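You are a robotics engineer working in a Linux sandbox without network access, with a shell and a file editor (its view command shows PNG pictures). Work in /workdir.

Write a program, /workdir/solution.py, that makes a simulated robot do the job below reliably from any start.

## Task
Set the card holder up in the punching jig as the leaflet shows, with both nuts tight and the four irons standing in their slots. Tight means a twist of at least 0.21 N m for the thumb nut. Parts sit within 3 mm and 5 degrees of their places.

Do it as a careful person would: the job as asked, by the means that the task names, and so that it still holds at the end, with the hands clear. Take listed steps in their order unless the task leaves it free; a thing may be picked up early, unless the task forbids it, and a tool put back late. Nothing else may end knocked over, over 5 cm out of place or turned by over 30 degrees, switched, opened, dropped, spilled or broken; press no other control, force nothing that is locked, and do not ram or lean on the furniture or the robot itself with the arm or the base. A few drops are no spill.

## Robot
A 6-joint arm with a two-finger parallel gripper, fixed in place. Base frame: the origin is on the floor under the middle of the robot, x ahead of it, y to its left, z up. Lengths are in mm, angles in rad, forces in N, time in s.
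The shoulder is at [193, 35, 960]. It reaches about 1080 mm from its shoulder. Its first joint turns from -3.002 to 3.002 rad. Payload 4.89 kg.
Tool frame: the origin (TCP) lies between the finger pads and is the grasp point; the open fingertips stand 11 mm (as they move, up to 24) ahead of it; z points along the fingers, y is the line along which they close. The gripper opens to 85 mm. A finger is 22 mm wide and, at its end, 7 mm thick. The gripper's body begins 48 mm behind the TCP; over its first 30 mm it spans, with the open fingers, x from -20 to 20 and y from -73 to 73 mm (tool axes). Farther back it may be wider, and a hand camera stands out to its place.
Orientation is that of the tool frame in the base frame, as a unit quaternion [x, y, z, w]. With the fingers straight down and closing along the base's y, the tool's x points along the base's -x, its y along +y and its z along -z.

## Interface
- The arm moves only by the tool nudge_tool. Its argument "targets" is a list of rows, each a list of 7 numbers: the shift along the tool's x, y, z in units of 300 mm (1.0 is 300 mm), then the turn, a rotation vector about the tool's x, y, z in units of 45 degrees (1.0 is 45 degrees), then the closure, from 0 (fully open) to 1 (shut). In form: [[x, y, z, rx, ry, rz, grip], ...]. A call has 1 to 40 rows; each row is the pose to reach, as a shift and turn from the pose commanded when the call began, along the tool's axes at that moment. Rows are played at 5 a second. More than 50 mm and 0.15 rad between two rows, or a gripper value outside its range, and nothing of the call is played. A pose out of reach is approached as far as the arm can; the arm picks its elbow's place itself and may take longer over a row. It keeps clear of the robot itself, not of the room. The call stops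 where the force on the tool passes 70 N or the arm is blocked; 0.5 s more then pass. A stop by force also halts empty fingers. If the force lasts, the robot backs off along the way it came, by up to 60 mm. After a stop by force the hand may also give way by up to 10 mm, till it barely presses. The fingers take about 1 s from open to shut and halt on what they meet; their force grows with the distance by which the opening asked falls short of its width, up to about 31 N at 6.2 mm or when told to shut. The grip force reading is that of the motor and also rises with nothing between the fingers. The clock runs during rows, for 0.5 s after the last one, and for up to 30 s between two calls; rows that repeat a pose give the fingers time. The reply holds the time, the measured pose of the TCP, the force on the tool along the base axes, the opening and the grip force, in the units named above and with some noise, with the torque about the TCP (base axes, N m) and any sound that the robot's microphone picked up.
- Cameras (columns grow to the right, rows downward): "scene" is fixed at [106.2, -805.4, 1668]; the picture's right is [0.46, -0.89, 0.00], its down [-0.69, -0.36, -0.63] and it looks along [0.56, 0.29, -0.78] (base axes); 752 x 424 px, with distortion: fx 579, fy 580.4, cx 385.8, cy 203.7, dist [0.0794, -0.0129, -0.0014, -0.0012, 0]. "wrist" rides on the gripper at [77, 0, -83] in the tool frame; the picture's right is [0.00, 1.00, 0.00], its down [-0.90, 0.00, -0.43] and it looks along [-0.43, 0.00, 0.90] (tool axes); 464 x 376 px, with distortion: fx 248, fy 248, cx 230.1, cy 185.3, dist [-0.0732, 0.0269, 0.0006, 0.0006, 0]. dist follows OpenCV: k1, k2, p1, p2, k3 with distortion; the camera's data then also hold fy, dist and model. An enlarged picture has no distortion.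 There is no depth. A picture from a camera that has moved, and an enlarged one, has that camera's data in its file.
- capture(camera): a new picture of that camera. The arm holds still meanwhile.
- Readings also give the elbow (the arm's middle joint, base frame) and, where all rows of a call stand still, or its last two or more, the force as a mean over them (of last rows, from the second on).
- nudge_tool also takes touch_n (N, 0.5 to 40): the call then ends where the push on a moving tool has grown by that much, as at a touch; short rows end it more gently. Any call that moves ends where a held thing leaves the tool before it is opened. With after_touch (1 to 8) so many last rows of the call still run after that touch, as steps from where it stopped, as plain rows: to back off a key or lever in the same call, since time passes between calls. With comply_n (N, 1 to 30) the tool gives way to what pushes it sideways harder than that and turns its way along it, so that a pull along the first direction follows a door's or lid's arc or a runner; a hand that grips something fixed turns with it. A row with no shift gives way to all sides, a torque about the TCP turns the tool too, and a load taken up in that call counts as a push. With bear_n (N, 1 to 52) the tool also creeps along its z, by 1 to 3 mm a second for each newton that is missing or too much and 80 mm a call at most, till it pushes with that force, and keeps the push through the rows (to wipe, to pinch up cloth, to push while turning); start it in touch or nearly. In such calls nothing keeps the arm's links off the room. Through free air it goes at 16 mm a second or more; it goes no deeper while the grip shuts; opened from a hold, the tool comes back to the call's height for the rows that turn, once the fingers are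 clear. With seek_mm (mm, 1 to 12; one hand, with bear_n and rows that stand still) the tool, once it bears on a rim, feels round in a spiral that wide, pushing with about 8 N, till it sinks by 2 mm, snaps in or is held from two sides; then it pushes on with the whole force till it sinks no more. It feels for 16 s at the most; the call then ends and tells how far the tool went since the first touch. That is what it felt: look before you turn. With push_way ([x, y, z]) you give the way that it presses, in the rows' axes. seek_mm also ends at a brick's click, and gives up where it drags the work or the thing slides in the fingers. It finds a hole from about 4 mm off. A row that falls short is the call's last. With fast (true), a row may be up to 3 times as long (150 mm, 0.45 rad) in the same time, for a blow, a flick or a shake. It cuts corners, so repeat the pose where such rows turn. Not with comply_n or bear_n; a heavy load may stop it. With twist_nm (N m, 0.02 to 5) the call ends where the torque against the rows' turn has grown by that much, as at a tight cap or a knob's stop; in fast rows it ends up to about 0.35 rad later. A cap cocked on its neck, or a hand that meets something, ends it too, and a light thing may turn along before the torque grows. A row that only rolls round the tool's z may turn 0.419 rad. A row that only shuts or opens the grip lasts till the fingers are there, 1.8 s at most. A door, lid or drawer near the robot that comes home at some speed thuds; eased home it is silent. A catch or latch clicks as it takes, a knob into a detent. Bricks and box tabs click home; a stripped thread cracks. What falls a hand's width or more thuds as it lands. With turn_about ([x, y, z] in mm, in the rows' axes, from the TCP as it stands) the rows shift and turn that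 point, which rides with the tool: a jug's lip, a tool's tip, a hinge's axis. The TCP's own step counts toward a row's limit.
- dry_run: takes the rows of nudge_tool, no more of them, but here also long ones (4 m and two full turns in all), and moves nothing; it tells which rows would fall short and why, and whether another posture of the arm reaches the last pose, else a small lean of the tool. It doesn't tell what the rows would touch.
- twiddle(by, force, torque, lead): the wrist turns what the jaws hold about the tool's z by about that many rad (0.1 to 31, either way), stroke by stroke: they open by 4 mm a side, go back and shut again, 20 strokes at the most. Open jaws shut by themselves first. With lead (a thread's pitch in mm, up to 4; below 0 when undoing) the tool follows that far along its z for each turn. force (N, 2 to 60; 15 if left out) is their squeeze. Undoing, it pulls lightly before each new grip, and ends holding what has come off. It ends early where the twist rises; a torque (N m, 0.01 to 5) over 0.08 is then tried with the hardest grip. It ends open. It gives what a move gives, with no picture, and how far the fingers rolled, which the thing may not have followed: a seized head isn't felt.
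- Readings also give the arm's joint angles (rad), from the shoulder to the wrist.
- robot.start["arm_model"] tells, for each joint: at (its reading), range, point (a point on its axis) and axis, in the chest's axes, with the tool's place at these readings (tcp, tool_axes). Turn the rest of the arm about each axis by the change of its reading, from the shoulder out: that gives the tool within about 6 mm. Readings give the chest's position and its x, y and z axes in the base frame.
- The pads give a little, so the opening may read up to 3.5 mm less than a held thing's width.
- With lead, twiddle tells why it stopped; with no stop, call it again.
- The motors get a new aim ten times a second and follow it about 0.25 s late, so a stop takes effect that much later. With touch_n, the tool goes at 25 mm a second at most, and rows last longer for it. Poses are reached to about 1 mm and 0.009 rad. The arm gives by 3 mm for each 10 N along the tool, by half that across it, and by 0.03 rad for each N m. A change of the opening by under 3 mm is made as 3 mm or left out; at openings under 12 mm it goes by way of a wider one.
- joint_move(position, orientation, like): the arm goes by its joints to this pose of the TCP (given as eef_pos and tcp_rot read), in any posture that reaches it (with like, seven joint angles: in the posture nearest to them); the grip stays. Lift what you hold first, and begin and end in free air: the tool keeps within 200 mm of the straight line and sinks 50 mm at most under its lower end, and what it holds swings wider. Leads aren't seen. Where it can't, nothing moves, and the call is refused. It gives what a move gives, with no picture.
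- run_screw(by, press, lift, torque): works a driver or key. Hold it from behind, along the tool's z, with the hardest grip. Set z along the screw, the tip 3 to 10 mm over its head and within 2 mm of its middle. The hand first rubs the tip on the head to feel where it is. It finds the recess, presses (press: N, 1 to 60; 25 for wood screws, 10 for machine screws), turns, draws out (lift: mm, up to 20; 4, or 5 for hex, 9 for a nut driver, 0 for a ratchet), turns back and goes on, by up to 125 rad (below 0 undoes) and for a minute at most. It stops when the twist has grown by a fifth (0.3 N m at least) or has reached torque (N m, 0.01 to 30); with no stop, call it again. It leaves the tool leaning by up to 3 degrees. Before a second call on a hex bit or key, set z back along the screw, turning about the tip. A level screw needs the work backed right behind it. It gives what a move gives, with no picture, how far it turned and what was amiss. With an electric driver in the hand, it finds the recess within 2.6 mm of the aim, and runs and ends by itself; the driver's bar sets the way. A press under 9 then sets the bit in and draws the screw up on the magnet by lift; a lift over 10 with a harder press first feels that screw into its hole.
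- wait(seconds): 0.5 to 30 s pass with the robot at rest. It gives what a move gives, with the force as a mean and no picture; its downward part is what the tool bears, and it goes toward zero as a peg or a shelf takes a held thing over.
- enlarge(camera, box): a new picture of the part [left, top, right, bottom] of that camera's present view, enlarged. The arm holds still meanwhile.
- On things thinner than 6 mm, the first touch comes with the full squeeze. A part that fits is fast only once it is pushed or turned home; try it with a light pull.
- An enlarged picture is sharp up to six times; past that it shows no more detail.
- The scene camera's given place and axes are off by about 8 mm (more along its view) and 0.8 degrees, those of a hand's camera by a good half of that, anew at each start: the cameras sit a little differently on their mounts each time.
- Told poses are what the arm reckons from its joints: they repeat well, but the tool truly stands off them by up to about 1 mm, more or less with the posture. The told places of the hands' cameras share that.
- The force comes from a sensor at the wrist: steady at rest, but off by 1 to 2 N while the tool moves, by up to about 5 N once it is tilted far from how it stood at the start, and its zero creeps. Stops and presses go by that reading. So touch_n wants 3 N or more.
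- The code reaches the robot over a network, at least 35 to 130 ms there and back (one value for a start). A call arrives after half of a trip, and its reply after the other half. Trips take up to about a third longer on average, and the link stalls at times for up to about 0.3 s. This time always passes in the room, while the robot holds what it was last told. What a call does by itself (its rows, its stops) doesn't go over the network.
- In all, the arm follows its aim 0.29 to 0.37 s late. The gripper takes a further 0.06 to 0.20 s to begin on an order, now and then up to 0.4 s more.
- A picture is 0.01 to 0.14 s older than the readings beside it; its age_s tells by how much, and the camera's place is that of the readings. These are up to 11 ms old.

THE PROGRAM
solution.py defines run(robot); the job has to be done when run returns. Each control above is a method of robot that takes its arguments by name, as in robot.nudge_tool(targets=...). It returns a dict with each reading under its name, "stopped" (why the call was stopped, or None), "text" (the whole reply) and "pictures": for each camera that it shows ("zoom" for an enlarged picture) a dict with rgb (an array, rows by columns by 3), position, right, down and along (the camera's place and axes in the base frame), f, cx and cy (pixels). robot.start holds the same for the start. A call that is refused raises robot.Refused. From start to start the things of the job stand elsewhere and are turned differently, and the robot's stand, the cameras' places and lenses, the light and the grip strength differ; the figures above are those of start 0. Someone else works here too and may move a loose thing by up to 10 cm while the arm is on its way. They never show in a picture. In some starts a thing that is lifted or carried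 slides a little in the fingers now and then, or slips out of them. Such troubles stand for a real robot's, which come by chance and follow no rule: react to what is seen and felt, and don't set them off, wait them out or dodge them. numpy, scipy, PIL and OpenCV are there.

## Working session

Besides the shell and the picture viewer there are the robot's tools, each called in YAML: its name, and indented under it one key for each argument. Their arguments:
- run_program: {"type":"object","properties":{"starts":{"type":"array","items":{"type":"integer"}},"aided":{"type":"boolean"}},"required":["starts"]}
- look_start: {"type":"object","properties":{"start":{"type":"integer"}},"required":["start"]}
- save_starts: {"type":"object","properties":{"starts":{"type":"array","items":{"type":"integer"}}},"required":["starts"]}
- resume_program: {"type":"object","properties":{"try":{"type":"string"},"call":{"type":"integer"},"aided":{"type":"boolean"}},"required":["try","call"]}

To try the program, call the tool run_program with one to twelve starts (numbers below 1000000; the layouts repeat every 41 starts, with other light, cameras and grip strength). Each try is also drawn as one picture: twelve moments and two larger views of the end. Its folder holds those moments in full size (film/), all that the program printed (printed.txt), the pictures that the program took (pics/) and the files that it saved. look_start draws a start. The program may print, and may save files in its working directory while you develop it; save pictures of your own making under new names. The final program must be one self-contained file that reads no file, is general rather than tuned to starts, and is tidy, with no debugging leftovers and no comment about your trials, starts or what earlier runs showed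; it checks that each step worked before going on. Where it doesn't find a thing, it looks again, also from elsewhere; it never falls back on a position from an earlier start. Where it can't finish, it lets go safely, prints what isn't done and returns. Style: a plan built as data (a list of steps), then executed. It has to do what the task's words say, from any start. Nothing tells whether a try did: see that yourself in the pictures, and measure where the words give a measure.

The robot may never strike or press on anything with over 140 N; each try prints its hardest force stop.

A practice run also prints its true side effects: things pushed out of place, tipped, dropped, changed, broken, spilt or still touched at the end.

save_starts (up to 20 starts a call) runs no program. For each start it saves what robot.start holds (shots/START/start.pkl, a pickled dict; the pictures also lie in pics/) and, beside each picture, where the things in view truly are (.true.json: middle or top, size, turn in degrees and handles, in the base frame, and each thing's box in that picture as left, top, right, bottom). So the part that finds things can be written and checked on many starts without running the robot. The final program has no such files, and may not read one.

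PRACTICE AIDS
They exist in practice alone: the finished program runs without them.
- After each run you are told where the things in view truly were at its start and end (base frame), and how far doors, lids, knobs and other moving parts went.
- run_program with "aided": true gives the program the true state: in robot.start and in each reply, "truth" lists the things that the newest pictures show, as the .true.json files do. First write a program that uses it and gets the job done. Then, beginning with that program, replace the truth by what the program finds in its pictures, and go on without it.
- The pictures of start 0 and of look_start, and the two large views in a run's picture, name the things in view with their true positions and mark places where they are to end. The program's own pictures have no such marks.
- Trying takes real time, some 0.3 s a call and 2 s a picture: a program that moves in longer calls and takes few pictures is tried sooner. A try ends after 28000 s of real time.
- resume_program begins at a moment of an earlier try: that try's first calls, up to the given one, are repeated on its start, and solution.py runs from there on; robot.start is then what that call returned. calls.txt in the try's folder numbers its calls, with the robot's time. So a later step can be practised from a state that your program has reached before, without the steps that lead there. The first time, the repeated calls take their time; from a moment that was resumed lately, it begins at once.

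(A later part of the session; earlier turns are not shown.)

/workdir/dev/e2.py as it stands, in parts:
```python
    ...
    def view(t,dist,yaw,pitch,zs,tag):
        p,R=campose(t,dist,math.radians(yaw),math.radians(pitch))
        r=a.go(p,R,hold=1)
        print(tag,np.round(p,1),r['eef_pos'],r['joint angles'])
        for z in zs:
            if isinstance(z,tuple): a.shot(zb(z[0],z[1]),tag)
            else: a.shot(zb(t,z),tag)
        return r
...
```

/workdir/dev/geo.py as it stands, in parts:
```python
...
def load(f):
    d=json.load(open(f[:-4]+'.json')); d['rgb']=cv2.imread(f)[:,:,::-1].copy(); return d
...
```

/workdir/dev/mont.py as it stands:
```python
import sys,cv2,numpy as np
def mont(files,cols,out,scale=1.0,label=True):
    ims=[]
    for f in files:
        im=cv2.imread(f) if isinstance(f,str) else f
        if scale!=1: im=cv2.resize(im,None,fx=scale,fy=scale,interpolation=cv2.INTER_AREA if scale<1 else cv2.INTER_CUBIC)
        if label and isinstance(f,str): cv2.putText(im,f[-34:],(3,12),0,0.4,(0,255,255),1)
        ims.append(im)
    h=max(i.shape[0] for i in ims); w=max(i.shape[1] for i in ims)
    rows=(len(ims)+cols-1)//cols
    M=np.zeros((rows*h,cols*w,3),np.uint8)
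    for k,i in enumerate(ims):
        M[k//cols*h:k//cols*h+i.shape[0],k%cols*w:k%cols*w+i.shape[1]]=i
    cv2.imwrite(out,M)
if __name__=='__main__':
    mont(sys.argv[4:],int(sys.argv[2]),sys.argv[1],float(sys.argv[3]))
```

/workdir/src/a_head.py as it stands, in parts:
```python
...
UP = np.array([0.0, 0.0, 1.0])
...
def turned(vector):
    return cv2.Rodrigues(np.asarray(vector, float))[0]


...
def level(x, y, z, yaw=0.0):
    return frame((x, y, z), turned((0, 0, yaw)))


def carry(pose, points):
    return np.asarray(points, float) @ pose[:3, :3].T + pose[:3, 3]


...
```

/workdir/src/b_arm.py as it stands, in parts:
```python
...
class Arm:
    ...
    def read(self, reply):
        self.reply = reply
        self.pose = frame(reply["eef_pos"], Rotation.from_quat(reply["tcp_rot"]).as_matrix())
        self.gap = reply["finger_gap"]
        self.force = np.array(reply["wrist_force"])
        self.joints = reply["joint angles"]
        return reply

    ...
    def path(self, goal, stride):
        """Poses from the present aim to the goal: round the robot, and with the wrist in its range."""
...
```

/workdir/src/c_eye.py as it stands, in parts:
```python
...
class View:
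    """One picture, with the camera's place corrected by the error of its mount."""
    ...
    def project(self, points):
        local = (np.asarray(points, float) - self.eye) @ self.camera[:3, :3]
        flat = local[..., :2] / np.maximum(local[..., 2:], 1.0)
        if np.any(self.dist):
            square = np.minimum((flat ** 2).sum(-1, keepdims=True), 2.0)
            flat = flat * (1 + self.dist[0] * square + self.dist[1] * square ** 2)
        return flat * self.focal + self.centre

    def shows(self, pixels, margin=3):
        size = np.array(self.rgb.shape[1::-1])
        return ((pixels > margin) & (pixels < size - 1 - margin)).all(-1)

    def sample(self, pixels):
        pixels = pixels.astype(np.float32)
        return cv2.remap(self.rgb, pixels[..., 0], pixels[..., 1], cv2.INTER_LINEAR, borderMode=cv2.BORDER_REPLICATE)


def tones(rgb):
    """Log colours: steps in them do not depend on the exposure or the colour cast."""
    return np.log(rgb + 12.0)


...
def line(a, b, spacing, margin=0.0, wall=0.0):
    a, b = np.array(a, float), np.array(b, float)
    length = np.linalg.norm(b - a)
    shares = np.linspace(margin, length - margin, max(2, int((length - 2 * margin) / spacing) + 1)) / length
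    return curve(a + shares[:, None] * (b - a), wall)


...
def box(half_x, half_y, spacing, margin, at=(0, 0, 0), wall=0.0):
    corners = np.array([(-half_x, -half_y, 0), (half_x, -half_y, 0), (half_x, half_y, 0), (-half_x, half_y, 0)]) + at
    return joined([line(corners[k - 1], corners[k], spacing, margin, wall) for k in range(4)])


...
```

```bash
cd /workdir && cat src/c_eye.py dev/t1.py dev/t5.py dev/t8.py
```

```text
# ---------------------------------------------------------------- pictures

HAND_CAMERA = (464, 376)


class View:
    """One picture, with the camera's place corrected by the error of its mount."""

    def __init__(self, picture, mount=np.zeros(6), tool=None):
        self.rgb = picture["rgb"].astype(np.float32)
        u, _, vt = np.linalg.svd(np.array([picture["right"], picture["down"], picture["along"]]).T)
        self.told = frame(picture["position"], u @ vt)
        self.focal = np.array([picture["f"], picture.get("fy", picture["f"])])
        self.centre = np.array([picture["cx"], picture["cy"]])
        self.dist = picture.get("dist", np.zeros(5))
        self.tool = tool
        self.remount(mount)

    def remount(self, mount):
        self.camera = stepped(self.told, mount)
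        self.eye = self.camera[:3, 3]

    def project(self, points):
        local = (np.asarray(points, float) - self.eye) @ self.camera[:3, :3]
        flat = local[..., :2] / np.maximum(local[..., 2:], 1.0)
        if np.any(self.dist):
            square = np.minimum((flat ** 2).sum(-1, keepdims=True), 2.0)
            flat = flat * (1 + self.dist[0] * square + self.dist[1] * square ** 2)
        return flat * self.focal + self.centre

    def shows(self, pixels, margin=3):
        size = np.array(self.rgb.shape[1::-1])
        return ((pixels > margin) & (pixels < size - 1 - margin)).all(-1)

    def sample(self, pixels):
        pixels = pixels.astype(np.float32)
        return cv2.remap(self.rgb, pixels[..., 0], pixels[..., 1], cv2.INTER_LINEAR, borderMode=cv2.BORDER_REPLICATE)


def tones(rgb):
    """Log colours: steps in them do not depend on the exposure or the colour cast."""
    return np.log(rgb + 12.0)


@dataclass
class Outline:
    """Points on a part's edges, in its frame."""
    points: np.ndarray
    along: np.ndarray       # the edge's direction
    outward: np.ndarray     # away from the part
    wall: np.ndarray        # height of the wall below, whose foot is the edge seen from outside

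    def __add__(self, other):
        return Outline(*(np.concatenate([a, b]) for a, b in zip(vars(self).values(), vars(other).values())))

    def hollow(self):
        return Outline(self.points, self.along, -self.outward, self.wall)


def curve(points, wall=0.0):
    """An edge through these points, running anticlockwise round the part."""
    points = np.asarray(points, float)
    along = np.gradient(points, axis=0)
    along /= np.linalg.norm(along, axis=1, keepdims=True)
    return Outline(points, along, np.cross(along, UP), np.full(len(points), float(wall)))


def line(a, b, spacing, margin=0.0, wall=0.0):
    a, b = np.array(a, float), np.array(b, float)
    length = np.linalg.norm(b - a)
    shares = np.linspace(margin, length - margin, max(2, int((length - 2 * margin) / spacing) + 1)) / length
    return curve(a + shares[:, None] * (b - a), wall)


def joined(outlines):
    return sum(outlines[1:], outlines[0])


def box(half_x, half_y, spacing, margin, at=(0, 0, 0), wall=0.0):
    corners = np.array([(-half_x, -half_y, 0), (half_x, -half_y, 0), (half_x, half_y, 0), (-half_x, half_y, 0)]) + at
    return joined([line(corners[k - 1], corners[k], spacing, margin, wall) for k in range(4)])


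def ring(radius, count, at=(0, 0, 0), wall=0.0):
    angles = (np.arange(count) + 0.5) * 2 * math.pi / count
    outward = np.c_[np.cos(angles), np.sin(angles), np.zeros(count)]
    return Outline(outward * radius + at, np.cross(UP, outward), outward, np.full(count, float(wall)))


def visible_points(view, outline, pose):
    """The outline's points, with those of walls that face the camera moved down to the wall's foot."""
    eye = carry(np.linalg.inv(pose), view.eye)
    facing = ((eye - outline.points) * outline.outward).sum(1) > 0
    return outline.points - np.outer(facing * outline.wall, UP)


def trace(view, outline, pose, tint, reach):
    """Look for the edge within reach (mm) of each point. Returns the points, where in the picture
    their edges are, the edges' normals there, which were found, and the pixels to a mm."""
    points = visible_points(view, outline, pose)
    pixels = view.project(carry(pose, points))
    along = view.project(carry(pose, points + 0.1 * outline.along)) - pixels
    along /= np.linalg.norm(along, axis=1, keepdims=True) + 1e-9
    normals = along[:, ::-1] * (1, -1)
    normals *= np.sign(((view.project(carry(pose, points + 0.1 * outline.outward)) - pixels) * normals).sum(1))[:, None]
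    scale = view.focal[0] / np.linalg.norm(pose[:3, 3] - view.eye)
    span = math.ceil(max(2.0, reach * scale))
    offsets = np.arange(-span - 3, span + 3.01, 0.5)
    across = pixels[:, None] + normals[:, None] * offsets[None, :, None]
    colours = sum(view.sample(across + k * along[:, None]) for k in (-2, -1, 0, 1, 2)) / 5
    slope = 2 * gaussian_filter1d(colours, 2.0, axis=1, order=1, mode="nearest")
    fall = -(slope / (colours + 12.0)) @ np.array(tint)
    steep = np.linalg.norm(slope, axis=2)
    rows = np.arange(len(points))
    peak = (fall * np.exp(-0.5 * (offsets / span) ** 2))[:, 6:-6].argmax(1) + 6
    near = peak[:, None] + np.arange(-3, 4)
    best = near[rows, steep[rows[:, None], near].argmax(1)]
    before, top, after = (steep[rows, best + k] for k in (-1, 0, 1))
    found_at = offsets[best] + 0.5 * np.clip(0.5 * (before - after) / np.minimum(before - 2 * top + after, -1e-6), -1, 1)
    found = view.shows(pixels) & (fall[rows, peak] > 0.018) & (top > 1.5)
    return points, pixels + normals * found_at[:, None], normals, found, scale


def solve(misses, sigmas, start, softness):
    """Robust least squares; sigmas tell how far each unknown is likely to be from zero."""
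    sigmas, values = np.asarray(sigmas, float), np.array(start, float)
    free = np.flatnonzero(sigmas)
    for _ in range(4):
        miss = misses(values)
        slopes = np.stack([(misses(values + 1e-3 * sigmas * (np.arange(len(sigmas)) == k)) - miss) / 1e-3 for k in free], 1)
        weights = 1 / (softness ** 2 + miss ** 2) / (1 + (miss / (3 * softness)) ** 2)
        normal = slopes.T @ (slopes * weights[:, None]) + np.eye(len(free))
        values[free] -= sigmas[free] * np.linalg.solve(normal, slopes.T @ (weights * miss) + values[free] / sigmas[free])
    return values


def refine(views, outline, tint, guess, sigmas, reach):
    """Fit an outline to the pictures. Returns its pose and the share of it that lies on edges."""
    step = np.zeros(6)
    for span in [reach * 0.55 ** k for k in range(8) if reach * 0.55 ** k > 0.6] + [0.6, 0.6]:
        traces = [trace(view, outline, stepped(guess, step), tint, span) for view in views]

        def misses(values):
            pose = stepped(guess, values)
            return np.concatenate([((view.project(carry(pose, points[found])) - edges[found]) * normals[found]).sum(1) / scale
                                   for view, (points, edges, normals, found, scale) in zip(views, traces)])

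        step = solve(misses, sigmas, step, span / 4)
    within = max(0.3, 0.9 / min(each[4] for each in traces))
    return stepped(guess, step), float((np.abs(misses(step)) < within).sum() / (len(views) * len(outline.points)))


def calibrate(views, outline, tint, guess):
    """Find the error of the hand camera's mount, and the pose of a level part that all the views show."""
    values = np.zeros(9)

    def posed(values):
        for view in views:
            view.remount(values[:6])
        return stepped(guess, np.r_[values[6:8], 0, 0, 0, values[8]])

    for span in (9, 6, 3.5, 2, 1, 0.7):
        traces = [trace(view, outline, posed(values), tint, span) for view in views]

        def misses(values):
            pose = posed(values)
            return np.concatenate([((view.project(carry(pose, points[found])) - edges[found]) * normals[found]).sum(1) / scale
                                   for view, (points, edges, normals, found, scale) in zip(views, traces)])

        values = solve(misses, [4] * 3 + [0.01] * 3 + [10, 10, 0.05], values, span / 4)
    share = float((np.abs(misses(values)) < 0.4).sum() / (len(views) * len(outline.points)))
    return values[:6], posed(values), share


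import pickle
JIG=box(84.9,54.9,4,5); JIG_T=(-1.0,1.3,0.2)
def truth(robot,name,i=0):
    t=[x for x in robot.start['truth'] if x['name']==name][i]
    return level(t['centre'][0],t['centre'][1],t['foot_top_z'][1],math.radians(t['yaw']))
class Dev:
    def __init__(s,robot):
        s.robot=robot
        if 'arm_model' not in robot.start: robot.start['arm_model']=MODEL
        s.arm=Arm(robot); s.mount=np.zeros(6); s.log=[]
    def shot(s,points=None,margin=8,tag=''):
        box_=[0,0,464,376]
        if points is not None:
            l=carry(np.linalg.inv(s.arm.pose),points)-[77,0,-83]
            al=l@[-.43,0,.903]; uv=np.c_[230+248*l[:,1]/al,185+248*(l@[-.903,0,-.43])/al]
            lo,hi=uv.min(0)-margin,uv.max(0)+margin
            z=min(6,max(1,min(np.array([464,376])/(hi-lo)))); half=np.array([232,188])/z
            c=np.clip((lo+hi)/2,half,np.array([464,376])-half)
            box_=[int(v) for v in np.r_[c-half,c+half]]
        r=s.robot.enlarge(camera='wrist',box=box_)
        s.truth=r.get('truth')
        return View(r['pictures']['zoom'],s.mount,s.arm.pose)
def show(p): return '[%.2f %.2f %.2f | %.2f tilt %.2f]'%(*p[:3,3],math.degrees(yaw_of(p)),math.degrees(tilt_of(p)))
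MODEL={'point': [[60.0, 0.0, 0.0]], 'axis': [[0,0,1],[0.9665, 0.2568, 0.0]], 'tcp': [310.3, -420.3, 71.5]}
MOUNT=np.array([-7.89310834e-01,  1.20704998e+00, -3.58080302e+00, -6.60146447e-03,3.35597164e-03, -3.35289581e-03])
J=level(630.43,-244.17,764,math.radians(-172.39))
JIG=box(84.9,54.9,4,5,wall=13); JIG_T=(-1.0,1.1,0.0)
PAD=box(50,32,4,3,wall=10); PT=(0,0,1.)
BACK=box(50,34,4,5,wall=1.5); BT=(1.0,0,-1.)
xs=np.linspace(47,-47,24)
POCK=joined([line((-50,-19,0),(50,-19,0),4,5,1.5),line((50,-19,0),(50,19,0),4,4,1.5),line((-50,19,0),(-50,-19,0),4,4,1.5),curve(np.c_[xs,15-4*np.cos(xs*math.pi/50),0*xs],1.5)]); KT=(0,-1.,0)
SL=[((s*45.5,19,0),5.37,10.47) for s in (1,-1)]+[((s*16,-28,0),14.45,5.38) for s in (1,-1)]
PLATE=joined([box(a,b,3,1.5,c)+box(a-1.72,b-1.72,3,1.2,c).hollow() for c,a,b in SL]); LT=(0,1.2,-.6)
WASH=ring(9,32,wall=4); WT=(1,-1.2,0)
NUT=ring(13.6,40)+ring(4.45,16).hollow(); NT=(0,1.2,-.6)
def pick(d,name,P,outl,tint,gap,depth,width,off=0,turn=0,squeeze=None,hover=820,sig=[3,3,1.5,0,0,.03],carryz=860,flip=None):
    a=d.arm
    if flip is None: flip=abs(a.wrist_turn(tool_at(P[:3,3],yaw_of(P)+turn)))>1.6
    turn+=math.pi*flip
    t=tool_at(carry(P,(0,off,0)),yaw_of(P)+turn)
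    a.opening=gap
    top=max(a.aim[2,3],hover+40)
    a.move(at_height(a.aim,top),at_height(t,top),at_height(t,hover))
    if outl is not None:
        v=d.shot(carry(P,outl.points))
        P,sh=refine([v],outl,tint,P,sig,3); print(name,show(P),round(sh,2))
    t=tool_at(carry(P,(0,off,-depth+tip_reach(width))),yaw_of(P)+turn)
    why=a.lower(t,touch=6,stride=5,stages=(12,5,0))
    print(' at',why,np.round((a.pose-t)[:3,3],2))
    a.fingers(0 if squeeze is None else width-squeeze); print(' gap',a.gap,a.reply['finger_force'],a.force)
    H=seen_from(a.pose,P)
    print(' lift',a.move(at_height(a.aim,carryz),stride=15),a.gap,a.force)
    return H
def put(d,H,outl,tint,goal,gap,mouth,hover=835,sig=[2,2,1,.03,.03,.03],release=True,base=None,point=None):
    global J
    a=d.arm
    t=J@goal@np.linalg.inv(H); t=tool_at(t[:3,3],heading(t))
    print(' carry',a.move(at_height(t,a.aim[2,3]),at_height(t,hover),stride=30),a.gap)
    v=d.shot()
    J2,sh=refine([v],JIG,JIG_T,J,[3,3,0,0,0,.03],3); print(' jig',show(J2),round(sh,2)); J=J2
    P=a.pose@H
    if outl is not None:
        v=d.shot(carry(a.pose@H,outl.points))
        P,sh=refine([v],outl,tint,a.pose@H,sig,3); print(' held',show(seen_from(a.pose@H,P)),round(sh,2))
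    else: d.shot(carry(P,[(0,0,0),(0,-15,-105),(0,15,-105),(15,0,-105),(-15,0,-105)]))
    H=seen_from(a.pose,P)
    G=J2@goal
    t=level(*G[:3,3],yaw_of(G))@np.linalg.inv(level(*P[:3,3],yaw_of(P)))@a.pose
    t=tool_at(t[:3,3],heading(t))
    why=a.lower(raised(t,mouth+1.5),point=H[:3,3]); print(' mouth',why,np.round((a.pose-t)[:3,3],2),a.force)
    why=a.move(at_height(a.aim,t[2,3]-3),stride=1.5,touch_n=4); print(' down',bool(why),np.round((a.pose-t)[:3,3],2),a.force,a.reply['moment'])
    if not release: return
    d.shot(carry(G,box(60,40,10,1).points))
    a.fingers(gap); print(' open',a.gap,a.force)
    a.move(at_height(a.aim,max(hover,G[2,3]+55)),stride=20)
    if outl is not None:
        v=d.shot(carry(G,outl.points))
        P,sh=refine([v],outl,tint,G,sig,3); print(' placed',show(seen_from(J2,P)),round(sh,2))
    else: d.shot()
def run(robot):
    global J
    d=Dev(robot); a=d.arm; d.mount=MOUNT
    J=level(630.23,-244.32,764,math.radians(-172.4))
    t=tool_at(carry(J,(54.55,-14,54.8+11.8)),heading(a.pose))
    a.move(raised(t,12)); a.lower(t); a.fingers(0); a.rest(); print(a.gap,a.reply['moment'],a.force)
    for tq in (0.2,0.3,0.4,0.5):
        h0=heading(a.pose); st=a.aim
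        why=a.play([st@level(0,0,0,0.02*k) for k in range(1,31)],twist_nm=tq)
        m=a.reply['moment']; a.rest()
        d.shot()
        print(tq,why,round(h0-heading(a.pose),3),m,a.reply['moment'],[(t['name'][-3:],t['yaw']) for t in d.truth if t['name'] in('thumb nut','punching jig')][:2])
        a.fingers(40); a.move(raised(t,4),t); a.fingers(0)
    a.fingers(40)
    a.move(at_height(a.aim,920))
    T=level(579,-542,0,math.radians(-91))
    for x,goal in ((75,level(45.5,19,12+105,math.pi/2)),(30,level(16,-28,14+105))):
        P=T@level(x,-49,860)
        t=tool_at(P[:3,3],yaw_of(P)); a.opening=30
        a.move(at_height(a.aim,920),at_height(t,920)); d.shot(carry(P,[(0,0,0),(0,-25,-105),(0,25,-105),(25,0,-105),(-25,0,-105)]))
        t2=tool_at(carry(P,(0,-20,0)),yaw_of(P)+math.pi/2)
        a.move(at_height(t2,920)); d.shot(carry(P,[(0,0,0),(0,-25,-105),(0,25,-105),(25,0,-105),(-25,0,-105)]))
        H=pick(d,'iron',P,None,None,30,26,8,hover=900,carryz=970,flip=False)
        put(d,H,None,None,goal,20,28,hover=925)
        a.move(at_height(a.aim,940)); d.shot()
        robot.enlarge(camera='scene',box=[280,60,440,190])
```

resume_program:
  try: "012_start2"
  call: 168
  aided: true

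```text
start 2: the program ran to its end; ended at 610 s after 95 calls; force stops 0; side effects: none; picture: runs/013_start2/film.png
truly, at the start (base frame, mm): punching jig middle [630.0, -244.0, 775.0], turned -172.0 degrees; punching pad middle [606.0, 163.0, 760.0], turned -96.0 degrees; tan back panel middle [589.0, 39.0, 764.0], turned -100.0 degrees; brown pocket panel middle [572.0, -85.0, 764.0], turned -95.0 degrees; clear guide plate middle [610.0, -473.0, 779.0], turned -91.0 degrees; fibre washer middle [536.0, -426.0, 765.0], turned -91.0 degrees; fibre washer middle [535.0, -476.0, 765.0], turned -91.0 degrees; narrow stitching iron middle [529.0, -616.0, 807.0], turned -91.0 degrees; narrow stitching iron middle [530.0, -526.0, 807.0], turned -91.0 degrees; wide stitching iron middle [528.0, -661.0, 807.0], turned -91.0 degrees; wide stitching iron middle [529.0, -571.0, 807.0], turned -91.0 degrees; thumb nut middle [613.0, -593.0, 770.0], turned -91.0 degrees; thumb nut middle [612.0, -653.0, 770.0], turned -91.0 degrees; iron tray middle [579.0, -542.0, 765.0], turned -91.0 degrees; leather tray middle [589.0, 39.0, 756.0], turned -98.0 degrees
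truly, at the end (base frame, mm): punching jig middle [630.0, -244.0, 775.0], turned -173.0 degrees; punching pad middle [630.0, -244.0, 769.0], turned -172.0 degrees; tan back panel middle [631.0, -244.0, 775.0], turned -172.0 degrees; brown pocket panel middle [628.0, -230.0, 777.0], turned -173.0 degrees; clear guide plate middle [630.0, -244.0, 798.0], turned -173.0 degrees; fibre washer middle [574.0, -237.0, 785.0], turned -173.0 degrees; fibre washer middle [535.0, -476.0, 765.0], turned -91.0 degrees; narrow stitching iron middle [588.0, -268.0, 828.0], turned -83.0 degrees; narrow stitching iron middle [534.0, -526.0, 807.0], turned -91.0 degrees; wide stitching iron middle [528.0, -661.0, 807.0], turned -91.0 degrees; wide stitching iron middle [610.0, -217.0, 830.0], turned -173.0 degrees; thumb nut middle [574.0, -237.0, 803.0], turned 34.0 degrees; thumb nut middle [612.0, -653.0, 770.0], turned -91.0 degrees; leather tray middle [589.0, 39.0, 756.0], turned -98.0 degrees; iron tray middle [579.0, -542.0, 765.0], turned -91.0 degrees; tape backing scrap middle [938.0, -351.0, 750.0], its own corners [[922.0, -349.0, 750.0], [923.0, -358.0, 750.0], [952.0, -353.0, 750.0], [950.0, -346.0, 750.0]], 100% lying open
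26.9 [0.05, 0.1, -0.01] [-0.2 -1.4  0. ]
0.2 stopped in row 3: the torque grew by the amount asked; the commanded pose is now the measured one 0.004 [0.0, 0.14, -0.14] [0.07, 0.08, -0.05] [('jig', -173.0), ('nut', 55.0)]
0.3 stopped in row 7: the torque grew by the amount asked; the commanded pose is now the measured one 0.096 [0.04, 0.12, -0.08] [0.05, 0.15, -0.06] [('jig', -173.0), ('nut', 50.0)]
0.4 stopped in row 13: the torque grew by the amount asked; the commanded pose is now the measured one 0.225 [-0.02, 0.06, -0.07] [0.0, 0.07, 0.03] [('jig', -173.0), ('nut', 44.0)]
0.5 stopped in row 27: the torque grew by the amount asked; the commanded pose is now the measured one 0.488 [-0.02, 0.07, -0.01] [-0.02, 0.12, 0.06] [('jig', -173.0), ('nut', 31.0)]
 at None [ 0.3  -0.17  0.29]
 gap 8.1 43.0 [ 0.4 -0.7  0. ]
 lift None 8.1 [ 0.7 -0.1 -0.4]
 carry None 8.1
 jig [630.30 -243.79 764.00 | -172.45 tilt 0.00] 0.99
 mouth None [-0.29  0.22 29.5 ] [ 1.1 -0.3 -0.4]
 down True [-0.69  0.62  0.1 ] [-0.8 -0.5  0.5] [0.05, 0.17, -0.02]
 open 19.6 [ 0.4 -0.4  0.3]
 at None [ 0.22  0.24 -0.21]
 gap 8.1 42.7 [ 0.7 -0.2 -0.4]
 lift None 8.1 [ 0.8 -0.2 -1.2]
 carry None 8.1
 jig [630.60 -243.91 764.00 | -172.45 tilt 0.00] 0.88
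 mouth None [-0.25  0.37 29.4 ] [ 0.5 -0.3 -0.5]
 down True [-0.35  0.27 -0.2 ] [ 1.  -0.4  0.8] [0.08, 0.15, 0.0]
 open 20.0 [ 0.8 -0.3  0.2]
```

```bash
cd /workdir && cat runs/013_start2/printed.txt | head -30; ls runs/013_start2/pics | head -60; tail -n 100 runs/013_start2/calls.txt | cut -c1-220 | head -70
```

```text
26.9 [0.05, 0.1, -0.01] [-0.2 -1.4  0. ]
0.2 stopped in row 3: the torque grew by the amount asked; the commanded pose is now the measured one 0.004 [0.0, 0.14, -0.14] [0.07, 0.08, -0.05] [('jig', -173.0), ('nut', 55.0)]
0.3 stopped in row 7: the torque grew by the amount asked; the commanded pose is now the measured one 0.096 [0.04, 0.12, -0.08] [0.05, 0.15, -0.06] [('jig', -173.0), ('nut', 50.0)]
0.4 stopped in row 13: the torque grew by the amount asked; the commanded pose is now the measured one 0.225 [-0.02, 0.06, -0.07] [0.0, 0.07, 0.03] [('jig', -173.0), ('nut', 44.0)]
0.5 stopped in row 27: the torque grew by the amount asked; the commanded pose is now the measured one 0.488 [-0.02, 0.07, -0.01] [-0.02, 0.12, 0.06] [('jig', -173.0), ('nut', 31.0)]
 at None [ 0.3  -0.17  0.29]
 gap 8.1 43.0 [ 0.4 -0.7  0. ]
 lift None 8.1 [ 0.7 -0.1 -0.4]
 carry None 8.1
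 jig [630.30 -243.79 764.00 | -172.45 tilt 0.00] 0.99
 mouth None [-0.29  0.22 29.5 ] [ 1.1 -0.3 -0.4]
 down True [-0.69  0.62  0.1 ] [-0.8 -0.5  0.5] [0.05, 0.17, -0.02]
 open 19.6 [ 0.4 -0.4  0.3]
 at None [ 0.22  0.24 -0.21]
 gap 8.1 42.7 [ 0.7 -0.2 -0.4]
 lift None 8.1 [ 0.8 -0.2 -1.2]
 carry None 8.1
 jig [630.60 -243.91 764.00 | -172.45 tilt 0.00] 0.88
 mouth None [-0.25  0.37 29.4 ] [ 0.5 -0.3 -0.5]
 down True [-0.35  0.27 -0.2 ] [ 1.  -0.4  0.8] [0.08, 0.15, 0.0]
 open 20.0 [ 0.8 -0.3  0.2]
209_zoom.json
209_zoom.png
219_zoom.json
219_zoom.png
226_zoom.json
226_zoom.png
234_zoom.json
234_zoom.png
241_zoom.json
241_zoom.png
251_zoom.json
251_zoom.png
253_zoom.json
253_zoom.png
265_zoom.json
265_zoom.png
266_zoom.json
266_zoom.png
272_zoom.json
272_zoom.png
275_zoom.json
275_zoom.png
277_zoom.json
277_zoom.png
278_zoom.json
278_zoom.png
282_zoom.json
282_zoom.png
284_zoom.json
284_zoom.png
295_zoom.json
295_zoom.png
296_zoom.json
296_zoom.png
303_zoom.json
303_zoom.png
306_zoom.json
306_zoom.png
308_zoom.json
308_zoom.png
309_zoom.json
309_zoom.png
164 392.4 s enlarge
165 424.0 s twiddle
166 424.1 s enlarge
167 459.0 s twiddle
168 459.1 s enlarge
169 460.2 s nudge_tool
170 461.5 s nudge_tool
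171 462.8 s nudge_tool
172 464.1 s nudge_tool
173 465.6 s nudge_tool
174 467.3 s nudge_tool
175 468.4 s wait
176 469.4 s nudge_tool
177 470.5 s wait
178 470.6 s enlarge
179 472.3 s nudge_tool
180 473.4 s nudge_tool
181 474.5 s nudge_tool
182 476.4 s nudge_tool
183 479.1 s nudge_tool
184 480.1 s wait
185 480.2 s enlarge
186 481.9 s nudge_tool
187 483.0 s nudge_tool
188 484.1 s nudge_tool
189 486.0 s nudge_tool
190 490.9 s nudge_tool
191 491.9 s wait
192 492.0 s enlarge
193 493.7 s nudge_tool
194 495.4 s nudge_tool
195 496.5 s nudge_tool
196 498.4 s nudge_tool
197 507.5 s nudge_tool
198 508.6 s wait
199 508.7 s enlarge
200 510.4 s nudge_tool
201 512.5 s nudge_tool
202 513.6 s nudge_tool
203 515.5 s nudge_tool
204 517.0 s nudge_tool
205 518.9 s nudge_tool
206 520.2 s nudge_tool
207 523.7 s nudge_tool
208 523.8 s enlarge
209 527.5 s nudge_tool
210 527.6 s enlarge
211 528.7 s nudge_tool
212 532.4 s nudge_tool
213 534.1 s nudge_tool
214 536.2 s nudge_tool
215 537.5 s nudge_tool
216 538.8 s nudge_tool
217 540.7 s nudge_tool
218 543.2 s nudge_tool
219 547.5 s nudge_tool
220 549.2 s nudge_tool
221 549.3 s enlarge
222 549.4 s enlarge
223 551.1 s nudge_tool
224 552.4 s nudge_tool
225 553.7 s nudge_tool
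226 555.0 s nudge_tool
227 560.1 s nudge_tool
228 560.1 s enlarge
229 561.9 s nudge_tool
230 563.8 s nudge_tool
231 563.8 s enlarge
232 564.9 s nudge_tool
233 565.0 s enlarge
```

View /workdir/runs/013_start2/film.png

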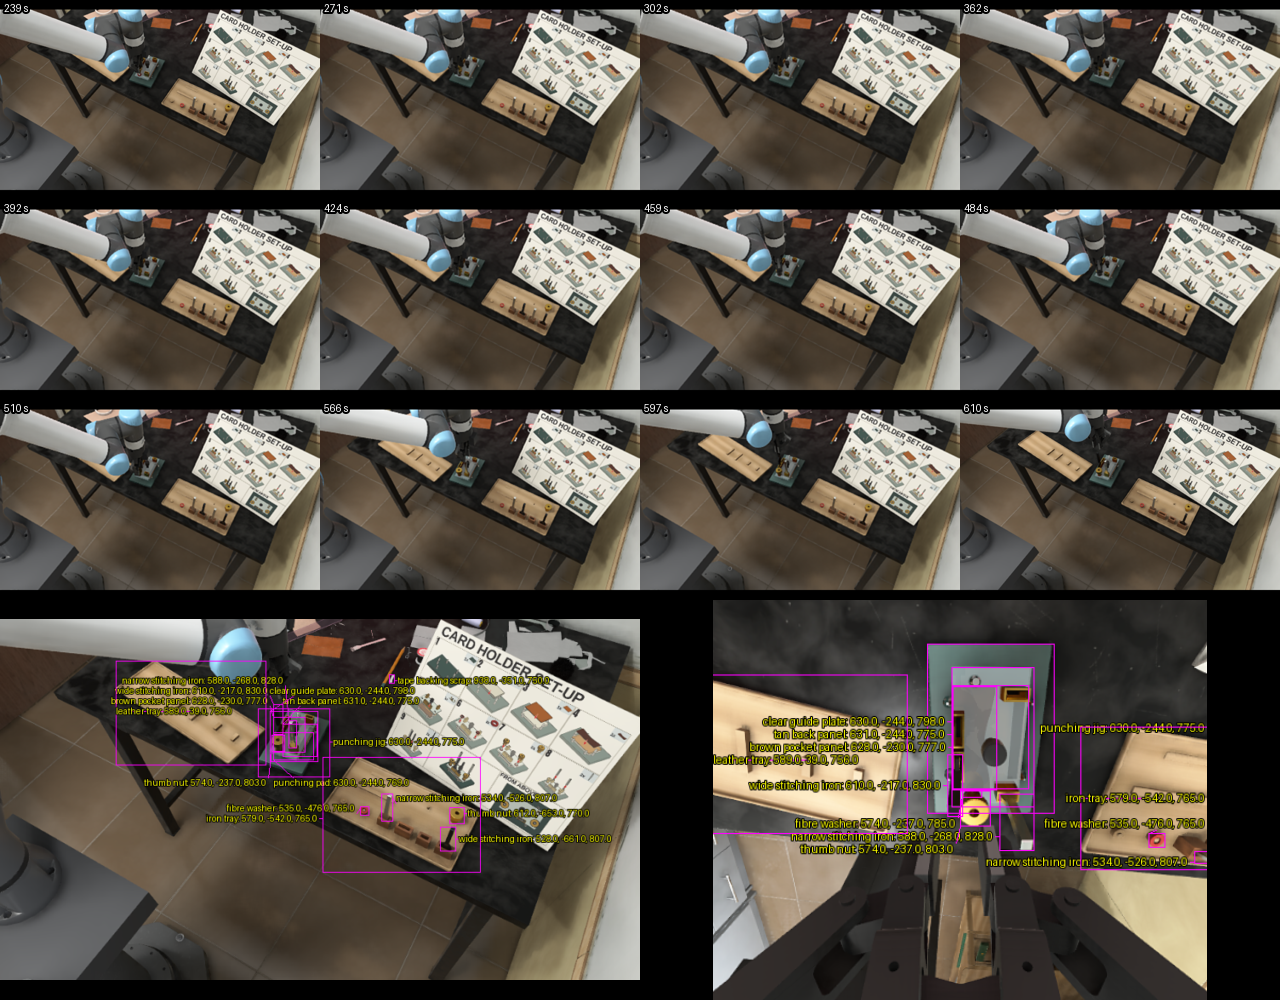

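```bash
cd /workdir && python3 dev/mont.py tmp/m.png 4 1 runs/013_start2/pics/{251,253,265,266,272,275,277,278,282,284,295,296}_zoom.png
```

```text
(no output)
```

View /workdir/tmp/m.png

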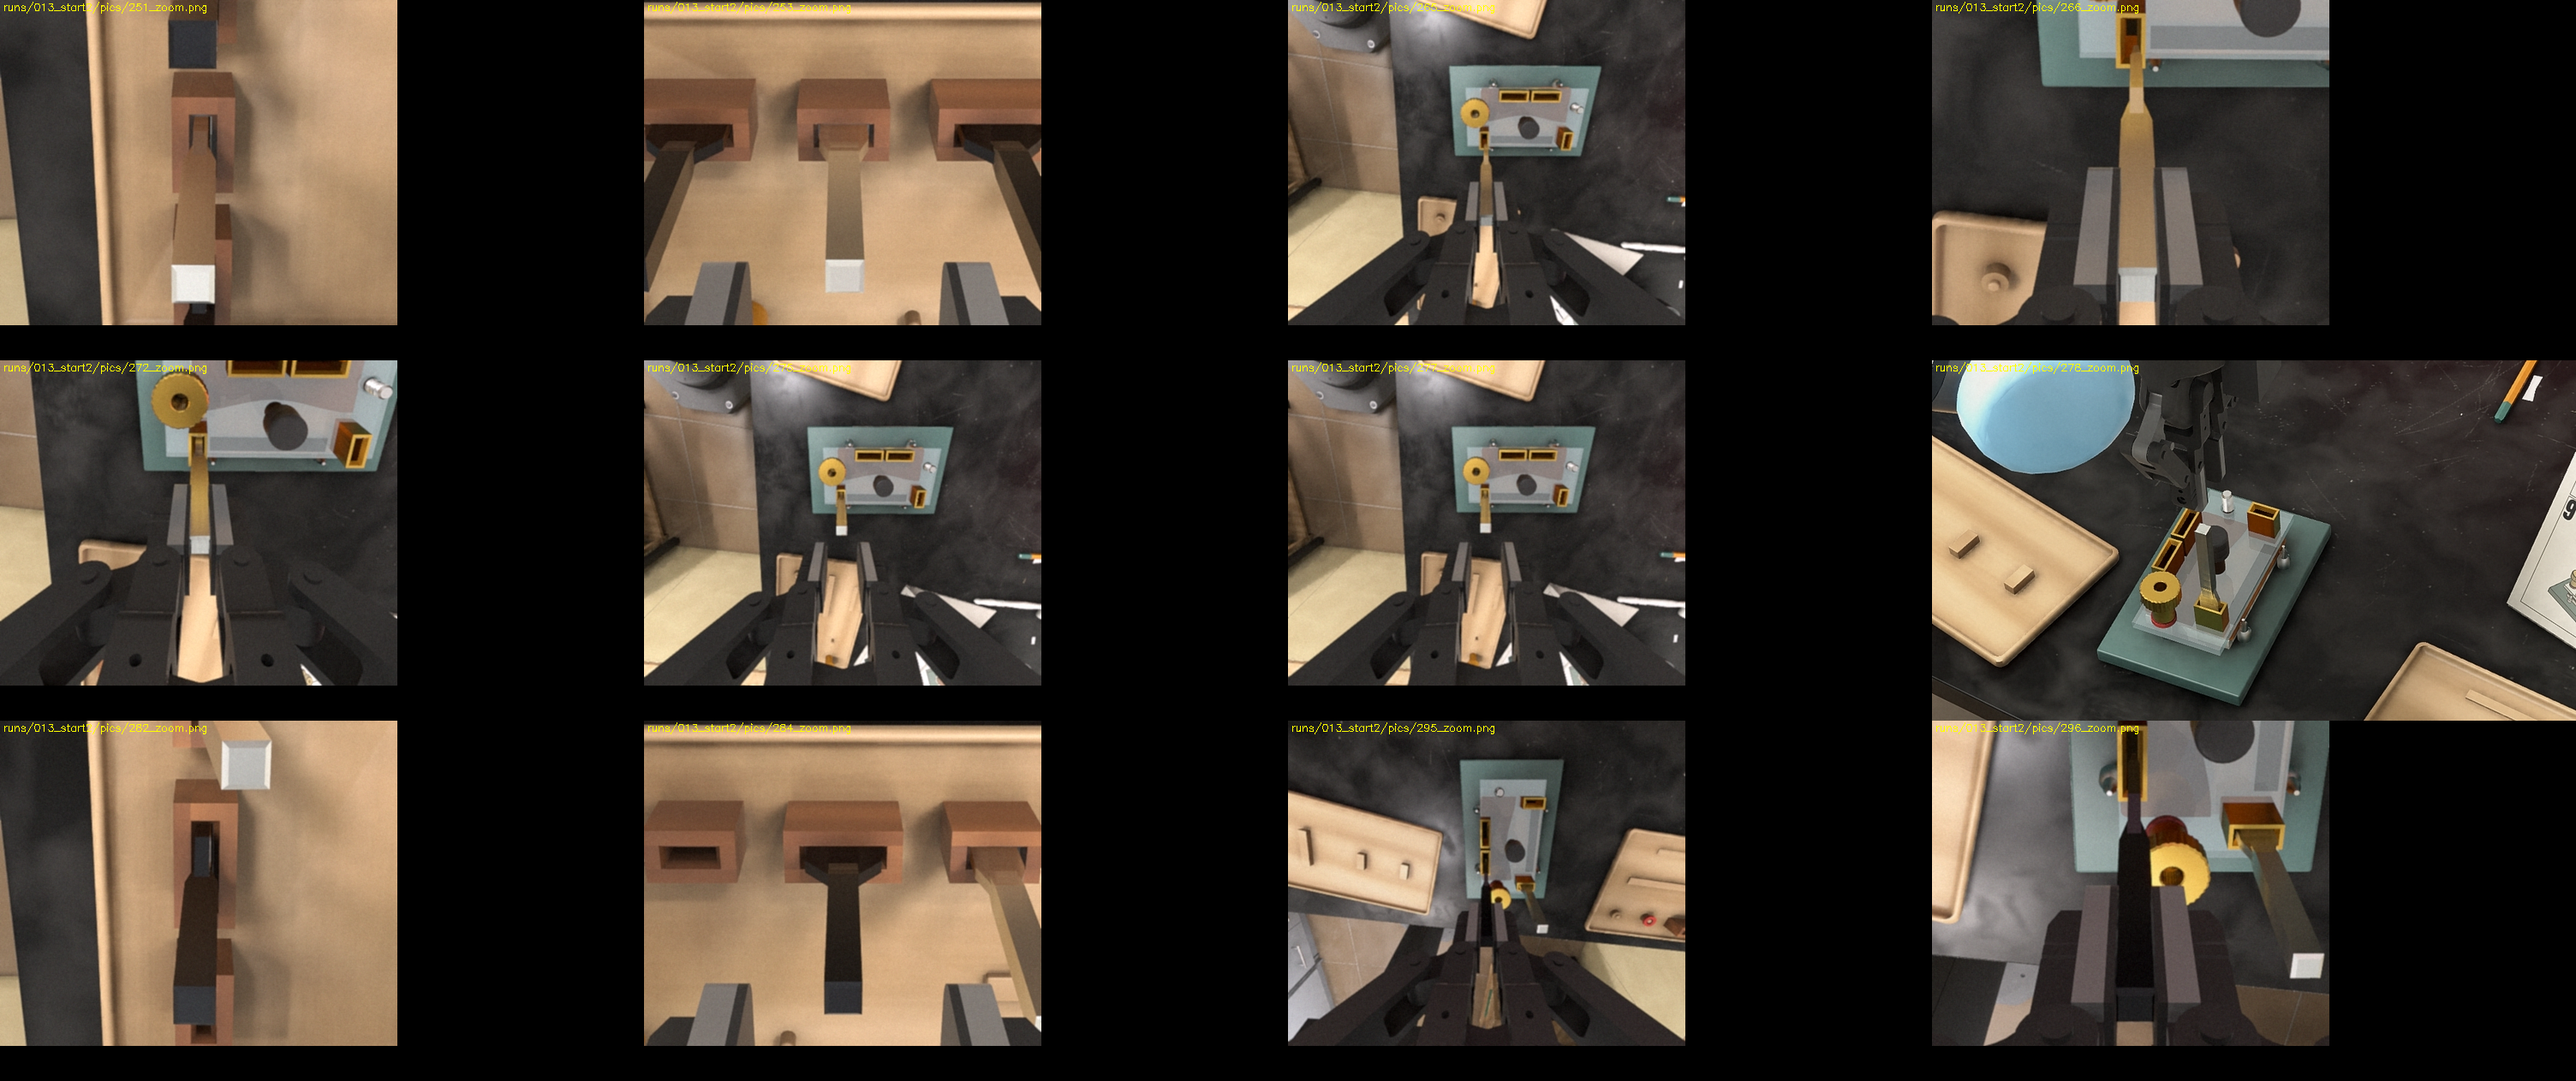

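```bash
cd /workdir && cat dev/mont.py; ls shots/3 shots/3/pics; python3 - <<'E'
import json,glob
d=json.load(open(glob.glob('shots/2/pics/*scene*.true.json')[0]))
print(type(d)); 
t=d if isinstance(d,list) else d.get('things',d)
print(json.dumps(t[0])); print([x['name'] for x in t])
E
ls runs/002_start0/pics runs/003_start0/pics
```

```text
import sys,cv2,numpy as np
def mont(files,cols,out,scale=1.0,label=True):
    ims=[]
    for f in files:
        im=cv2.imread(f) if isinstance(f,str) else f
        if scale!=1: im=cv2.resize(im,None,fx=scale,fy=scale,interpolation=cv2.INTER_AREA if scale<1 else cv2.INTER_CUBIC)
        if label and isinstance(f,str): cv2.putText(im,f[-34:],(3,12),0,0.4,(0,255,255),1)
        ims.append(im)
    h=max(i.shape[0] for i in ims); w=max(i.shape[1] for i in ims)
    rows=(len(ims)+cols-1)//cols
    M=np.zeros((rows*h,cols*w,3),np.uint8)
    for k,i in enumerate(ims):
        M[k//cols*h:k//cols*h+i.shape[0],k%cols*w:k%cols*w+i.shape[1]]=i
    cv2.imwrite(out,M)
if __name__=='__main__':
    mont(sys.argv[4:],int(sys.argv[2]),sys.argv[1],float(sys.argv[3]))
shots/3:
pics
start.pkl

shots/3/pics:
000_scene.json
000_scene.png
000_scene.true.json
000_wrist.json
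000_wrist.png
000_wrist.true.json
<class 'dict'>
{"name": "punching jig", "centre": [630.0, -244.0, 775.0], "size": [170.0, 110.0, 50.0], "yaw": -172.0, "tilt": 0, "foot_top_z": [750.0, 800.0], "box": [304, 105, 387, 185]}
['punching jig', 'punching pad', 'tan back panel', 'brown pocket panel', 'clear guide plate', 'fibre washer', 'fibre washer', 'narrow stitching iron', 'narrow stitching iron', 'wide stitching iron', 'wide stitching iron', 'thumb nut', 'thumb nut', 'iron tray', 'leather tray']
runs/002_start0/pics:
000_scene.json
000_scene.png
000_wrist.json
000_wrist.png
001_zoom.json
001_zoom.png
002_zoom.json
002_zoom.png
003_zoom.json
003_zoom.png
004_zoom.json
004_zoom.png
005_zoom.json
005_zoom.png
006_zoom.json
006_zoom.png
007_zoom.json
007_zoom.png
008_zoom.json
008_zoom.png

runs/003_start0/pics:
000_scene.json
000_scene.png
000_wrist.json
000_wrist.png
002_wrist.json
002_wrist.png
003_zoom.json
003_zoom.png
006_zoom.json
006_zoom.png
008_zoom.json
008_zoom.png
011_zoom.json
011_zoom.png
013_zoom.json
013_zoom.png
016_zoom.json
016_zoom.png
018_zoom.json
018_zoom.png
021_zoom.json
021_zoom.png
023_zoom.json
023_zoom.png
027_zoom.json
027_zoom.png
030_zoom.json
030_zoom.png
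032_zoom.json
032_zoom.png
```

```bash
cd /workdir && cat > src/d_search.py <<'E'


def plan_view(view, centre, half, cell):
    """The picture as a map of the level plane through centre, and which of its cells the camera sees."""
    steps = np.arange(-half, half + 1) * cell
    pixels = view.project(np.stack([*np.meshgrid(steps, steps), np.zeros((len(steps),) * 2)], -1) + centre)
    blur = 0.4 * cell * view.focal[0] / np.linalg.norm(centre - view.eye)
    rgb = cv2.GaussianBlur(view.rgb, (0, 0), blur) if blur > 0.5 else view.rgb
    pixels = np.clip(pixels, -10, 10000).astype(np.float32)
    return cv2.remap(rgb, pixels[..., 0], pixels[..., 1], cv2.INTER_LINEAR, borderMode=cv2.BORDER_REPLICATE), view.shows(pixels)


def edge_maps(rgb, seen, tint, directions):
    """For each direction, how clearly the tint falls that way at or beside each cell."""
    feature = cv2.GaussianBlur((tones(rgb) @ np.array(tint)).astype(np.float32), (0, 0), 0.8)
    fall = -np.stack(np.gradient(feature)[::-1], -1)
    size = np.linalg.norm(fall, axis=-1) + 1e-6
    clear = seen * size ** 2 / (size ** 2 + 0.05 ** 2)
    maps = []
    for angle in np.arange(directions) * 2 * math.pi / directions:
        agree = np.maximum(0, fall @ (math.cos(angle), math.sin(angle)) / size) ** 8
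        maps.append(cv2.blur(cv2.dilate((clear * agree).astype(np.float32), np.ones((3, 3))), (2, 2)))
    return np.array(maps)


def search(views, outline, tint, centre, radius, yaws, cell, count):
    """The likeliest level poses of an outline near centre, each with its score from 0 to 1."""
    directions, sink = 24, float(outline.wall.mean()) / 2
    flat = np.flatnonzero(np.abs(outline.points[:, 2]) < 1)
    picks = flat[np.linspace(0, len(flat) - 1, min(len(flat), 56)).astype(int)]
    points, outward = outline.points[picks], outline.outward[picks]
    inner, rim = math.ceil(radius / cell), math.ceil(np.linalg.norm(points, axis=1).max() / cell) + 1
    plans = [plan_view(view, np.asarray(centre) - sink * UP, inner + rim, cell) for view in views]
    maps = sum(edge_maps(rgb, seen, tint, directions) for rgb, seen in plans) / np.maximum(1, sum(seen for _, seen in plans))
    maps, side = maps.astype(np.float32), 2 * inner + 1
    best, best_yaw = np.zeros((side, side), np.float32), np.zeros((side, side))
    for yaw in yaws:
        axes = turned((0, 0, yaw))
        cells, ways = np.rint(points @ axes.T / cell).astype(int) + rim, outward @ axes.T
        bins = np.rint(np.arctan2(ways[:, 1], ways[:, 0]) / (2 * math.pi) * directions).astype(int) % directions
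        score = sum(maps[k, y:y + side, x:x + side] for k, (x, y, _) in zip(bins, cells)) / len(points)
        best_yaw[score > best] = yaw
        best = np.maximum(best, score)
    found, apart_cells = [], max(2, round(0.6 * np.linalg.norm(points, axis=1).min() / cell))
    for _ in range(count):
        row, column = np.unravel_index(best.argmax(), best.shape)
        found.append((level(centre[0] + (column - inner - 0.5) * cell, centre[1] + (row - inner - 0.5) * cell, centre[2], best_yaw[row, column]),
                      float(best[row, column])))
        cv2.circle(best, (int(column), int(row)), apart_cells, 0, -1)
    return found
E
cat > dev/s1.py <<'E'
import pickle,json,glob,time
exec(''.join(open(f).read() for f in sorted(glob.glob('src/[abcd]_*.py'))))
K={'punching jig':(box(84.9,54.9,4,5,wall=13),(-1,1.1,0),764),'leather tray':(box(195,65,8,12,wall=11),(.5,0,0),762),'iron tray':(box(150,80,8,12,wall=11),(.5,0,0),762)}
for s in range(20):
    st=pickle.load(open(f'shots/{s}/start.pkl','rb'))
    tr={}
    for c in ('scene','wrist'):
        d=json.load(open(f'shots/{s}/pics/000_{c}.true.json')); 
        for t in d['things']: tr[t['name']]=t
    v=View(st['pictures']['scene']); out=''
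    t0=time.time()
    for n,(o,tint,z) in K.items():
        f=search([v],o,tint,np.array([550,0,z]),750,np.arange(0,math.pi,0.04),5,2)
        T=tr.get(n)
        e=[np.linalg.norm(p[:2,3]-T['centre'][:2]) if T else -1 for p,_ in f]
        out+=' | %.2f(%3.0f) %.2f(%3.0f)'%(f[0][1],e[0],f[1][1],e[1])
    print(s,out,round(time.time()-t0,1))
E
python3 dev/s1.py
```

```text
0  | 0.77( 22) 0.39( 25) | 0.76( -1) 0.61( -1) | 0.95( -1) 0.62( -1) 0.7
1  | 0.74(  8) 0.40( 43) | 0.94(  6) 0.68( 37) | 0.94( -1) 0.69( -1) 0.7
2  | 0.73( 28) 0.42( 61) | 0.91( 33) 0.65( 70) | 0.94( 25) 0.63(651) 0.7
3  | 0.80( 24) 0.46( 31) | 0.93( -1) 0.68( -1) | 0.94( -1) 0.65( -1) 0.7
4  | 0.71( 35) 0.40( 34) | 0.91( 37) 0.65( 79) | 0.92( -1) 0.73( -1) 0.7
5  | 0.70( 43) 0.43(541) | 0.92( -1) 0.67( -1) | 0.87( 51) 0.62(741) 0.7
6  | 0.62( 30) 0.42(548) | 0.95( -1) 0.71( -1) | 0.81( 43) 0.61(757) 0.8
7  | 0.72( 13) 0.51(1049) | 0.85( -1) 0.66( -1) | 0.93( -1) 0.67( -1) 0.7
8  | 0.71( 11) 0.45(1040) | 0.96( -1) 0.69( -1) | 0.85( 18) 0.64(639) 0.7
9  | 0.84( 13) 0.47( 41) | 0.92( -1) 0.68( -1) | 0.96( 15) 0.61( 58) 0.7
10  | 0.79(  4) 0.44(473) | 0.93( -1) 0.68( -1) | 0.87(  4) 0.63(760) 0.7
11  | 0.80( 13) 0.42( 49) | 0.92( -1) 0.66( -1) | 0.95( -1) 0.62( -1) 0.7
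12  | 0.73( 15) 0.43( 45) | 0.92( 20) 0.65( 26) | 0.90( 14) 0.72(649) 0.8
13  | 0.70( 13) 0.42(593) | 0.94( -1) 0.70( -1) | 0.81( -1) 0.62( -1) 0.7
14  | 0.76( 34) 0.37( 69) | 0.60( -1) 0.59( -1) | 0.95( -1) 0.67( -1) 0.7
15  | 0.75(  8) 0.43(607) | 0.95( -1) 0.68( -1) | 0.90( -1) 0.71( -1) 0.8
16  | 0.76( 18) 0.43( 27) | 0.96( -1) 0.70( -1) | 0.87( 21) 0.61(728) 0.7
17  | 0.77(  4) 0.39(510) | 0.94( 13) 0.66( 28) | 0.95( -1) 0.63( -1) 0.7
18  | 0.50( 36) 0.49(351) | 0.62( -1) 0.54( -1) | 0.95( 27) 0.59( 43) 0.8
19  | 0.75( 18) 0.38( 52) | 0.94( 27) 0.70( 41) | 0.93( -1) 0.65( -1) 0.7
```

```bash
cd /workdir && cat > dev/s2.py <<'E'
import pickle,json,glob,time,sys
sys.path.insert(0,'dev'); from mont import mont
exec(''.join(open(f).read() for f in sorted(glob.glob('src/[abcd]_*.py'))))
ims=[]
for s in range(20):
    st=pickle.load(open(f'shots/{s}/start.pkl','rb'))
    v=View(st['pictures']['scene'])
    T=search([v],box(150,80,8,12,wall=11),(.5,0,0),np.array([550,0,762]),750,np.arange(0,math.pi,0.02),5,1)[0][0]
    if T[:2,1]@T[:2,3]<0: T=T@level(0,0,0,math.pi)
    xs,ys=np.meshgrid(np.arange(-800,400,2.5),np.arange(450,-200,-2.5))
    px=v.project(carry(T,np.stack([xs,ys,0*xs-12],-1)))
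    im=(v.sample(px)*v.shows(px)[...,None]).astype(np.uint8)[...,::-1].copy()
    for y in (100,200,300): cv2.line(im,(0,int((450-y)/2.5)),(480,int((450-y)/2.5)),(0,255,0),1)
    cv2.putText(im,str(s),(3,22),0,0.8,(0,255,255),2); ims.append(im)
mont(ims,4,'tmp/m.png')
E
python3 dev/s2.py
```

```text
(no output)
```

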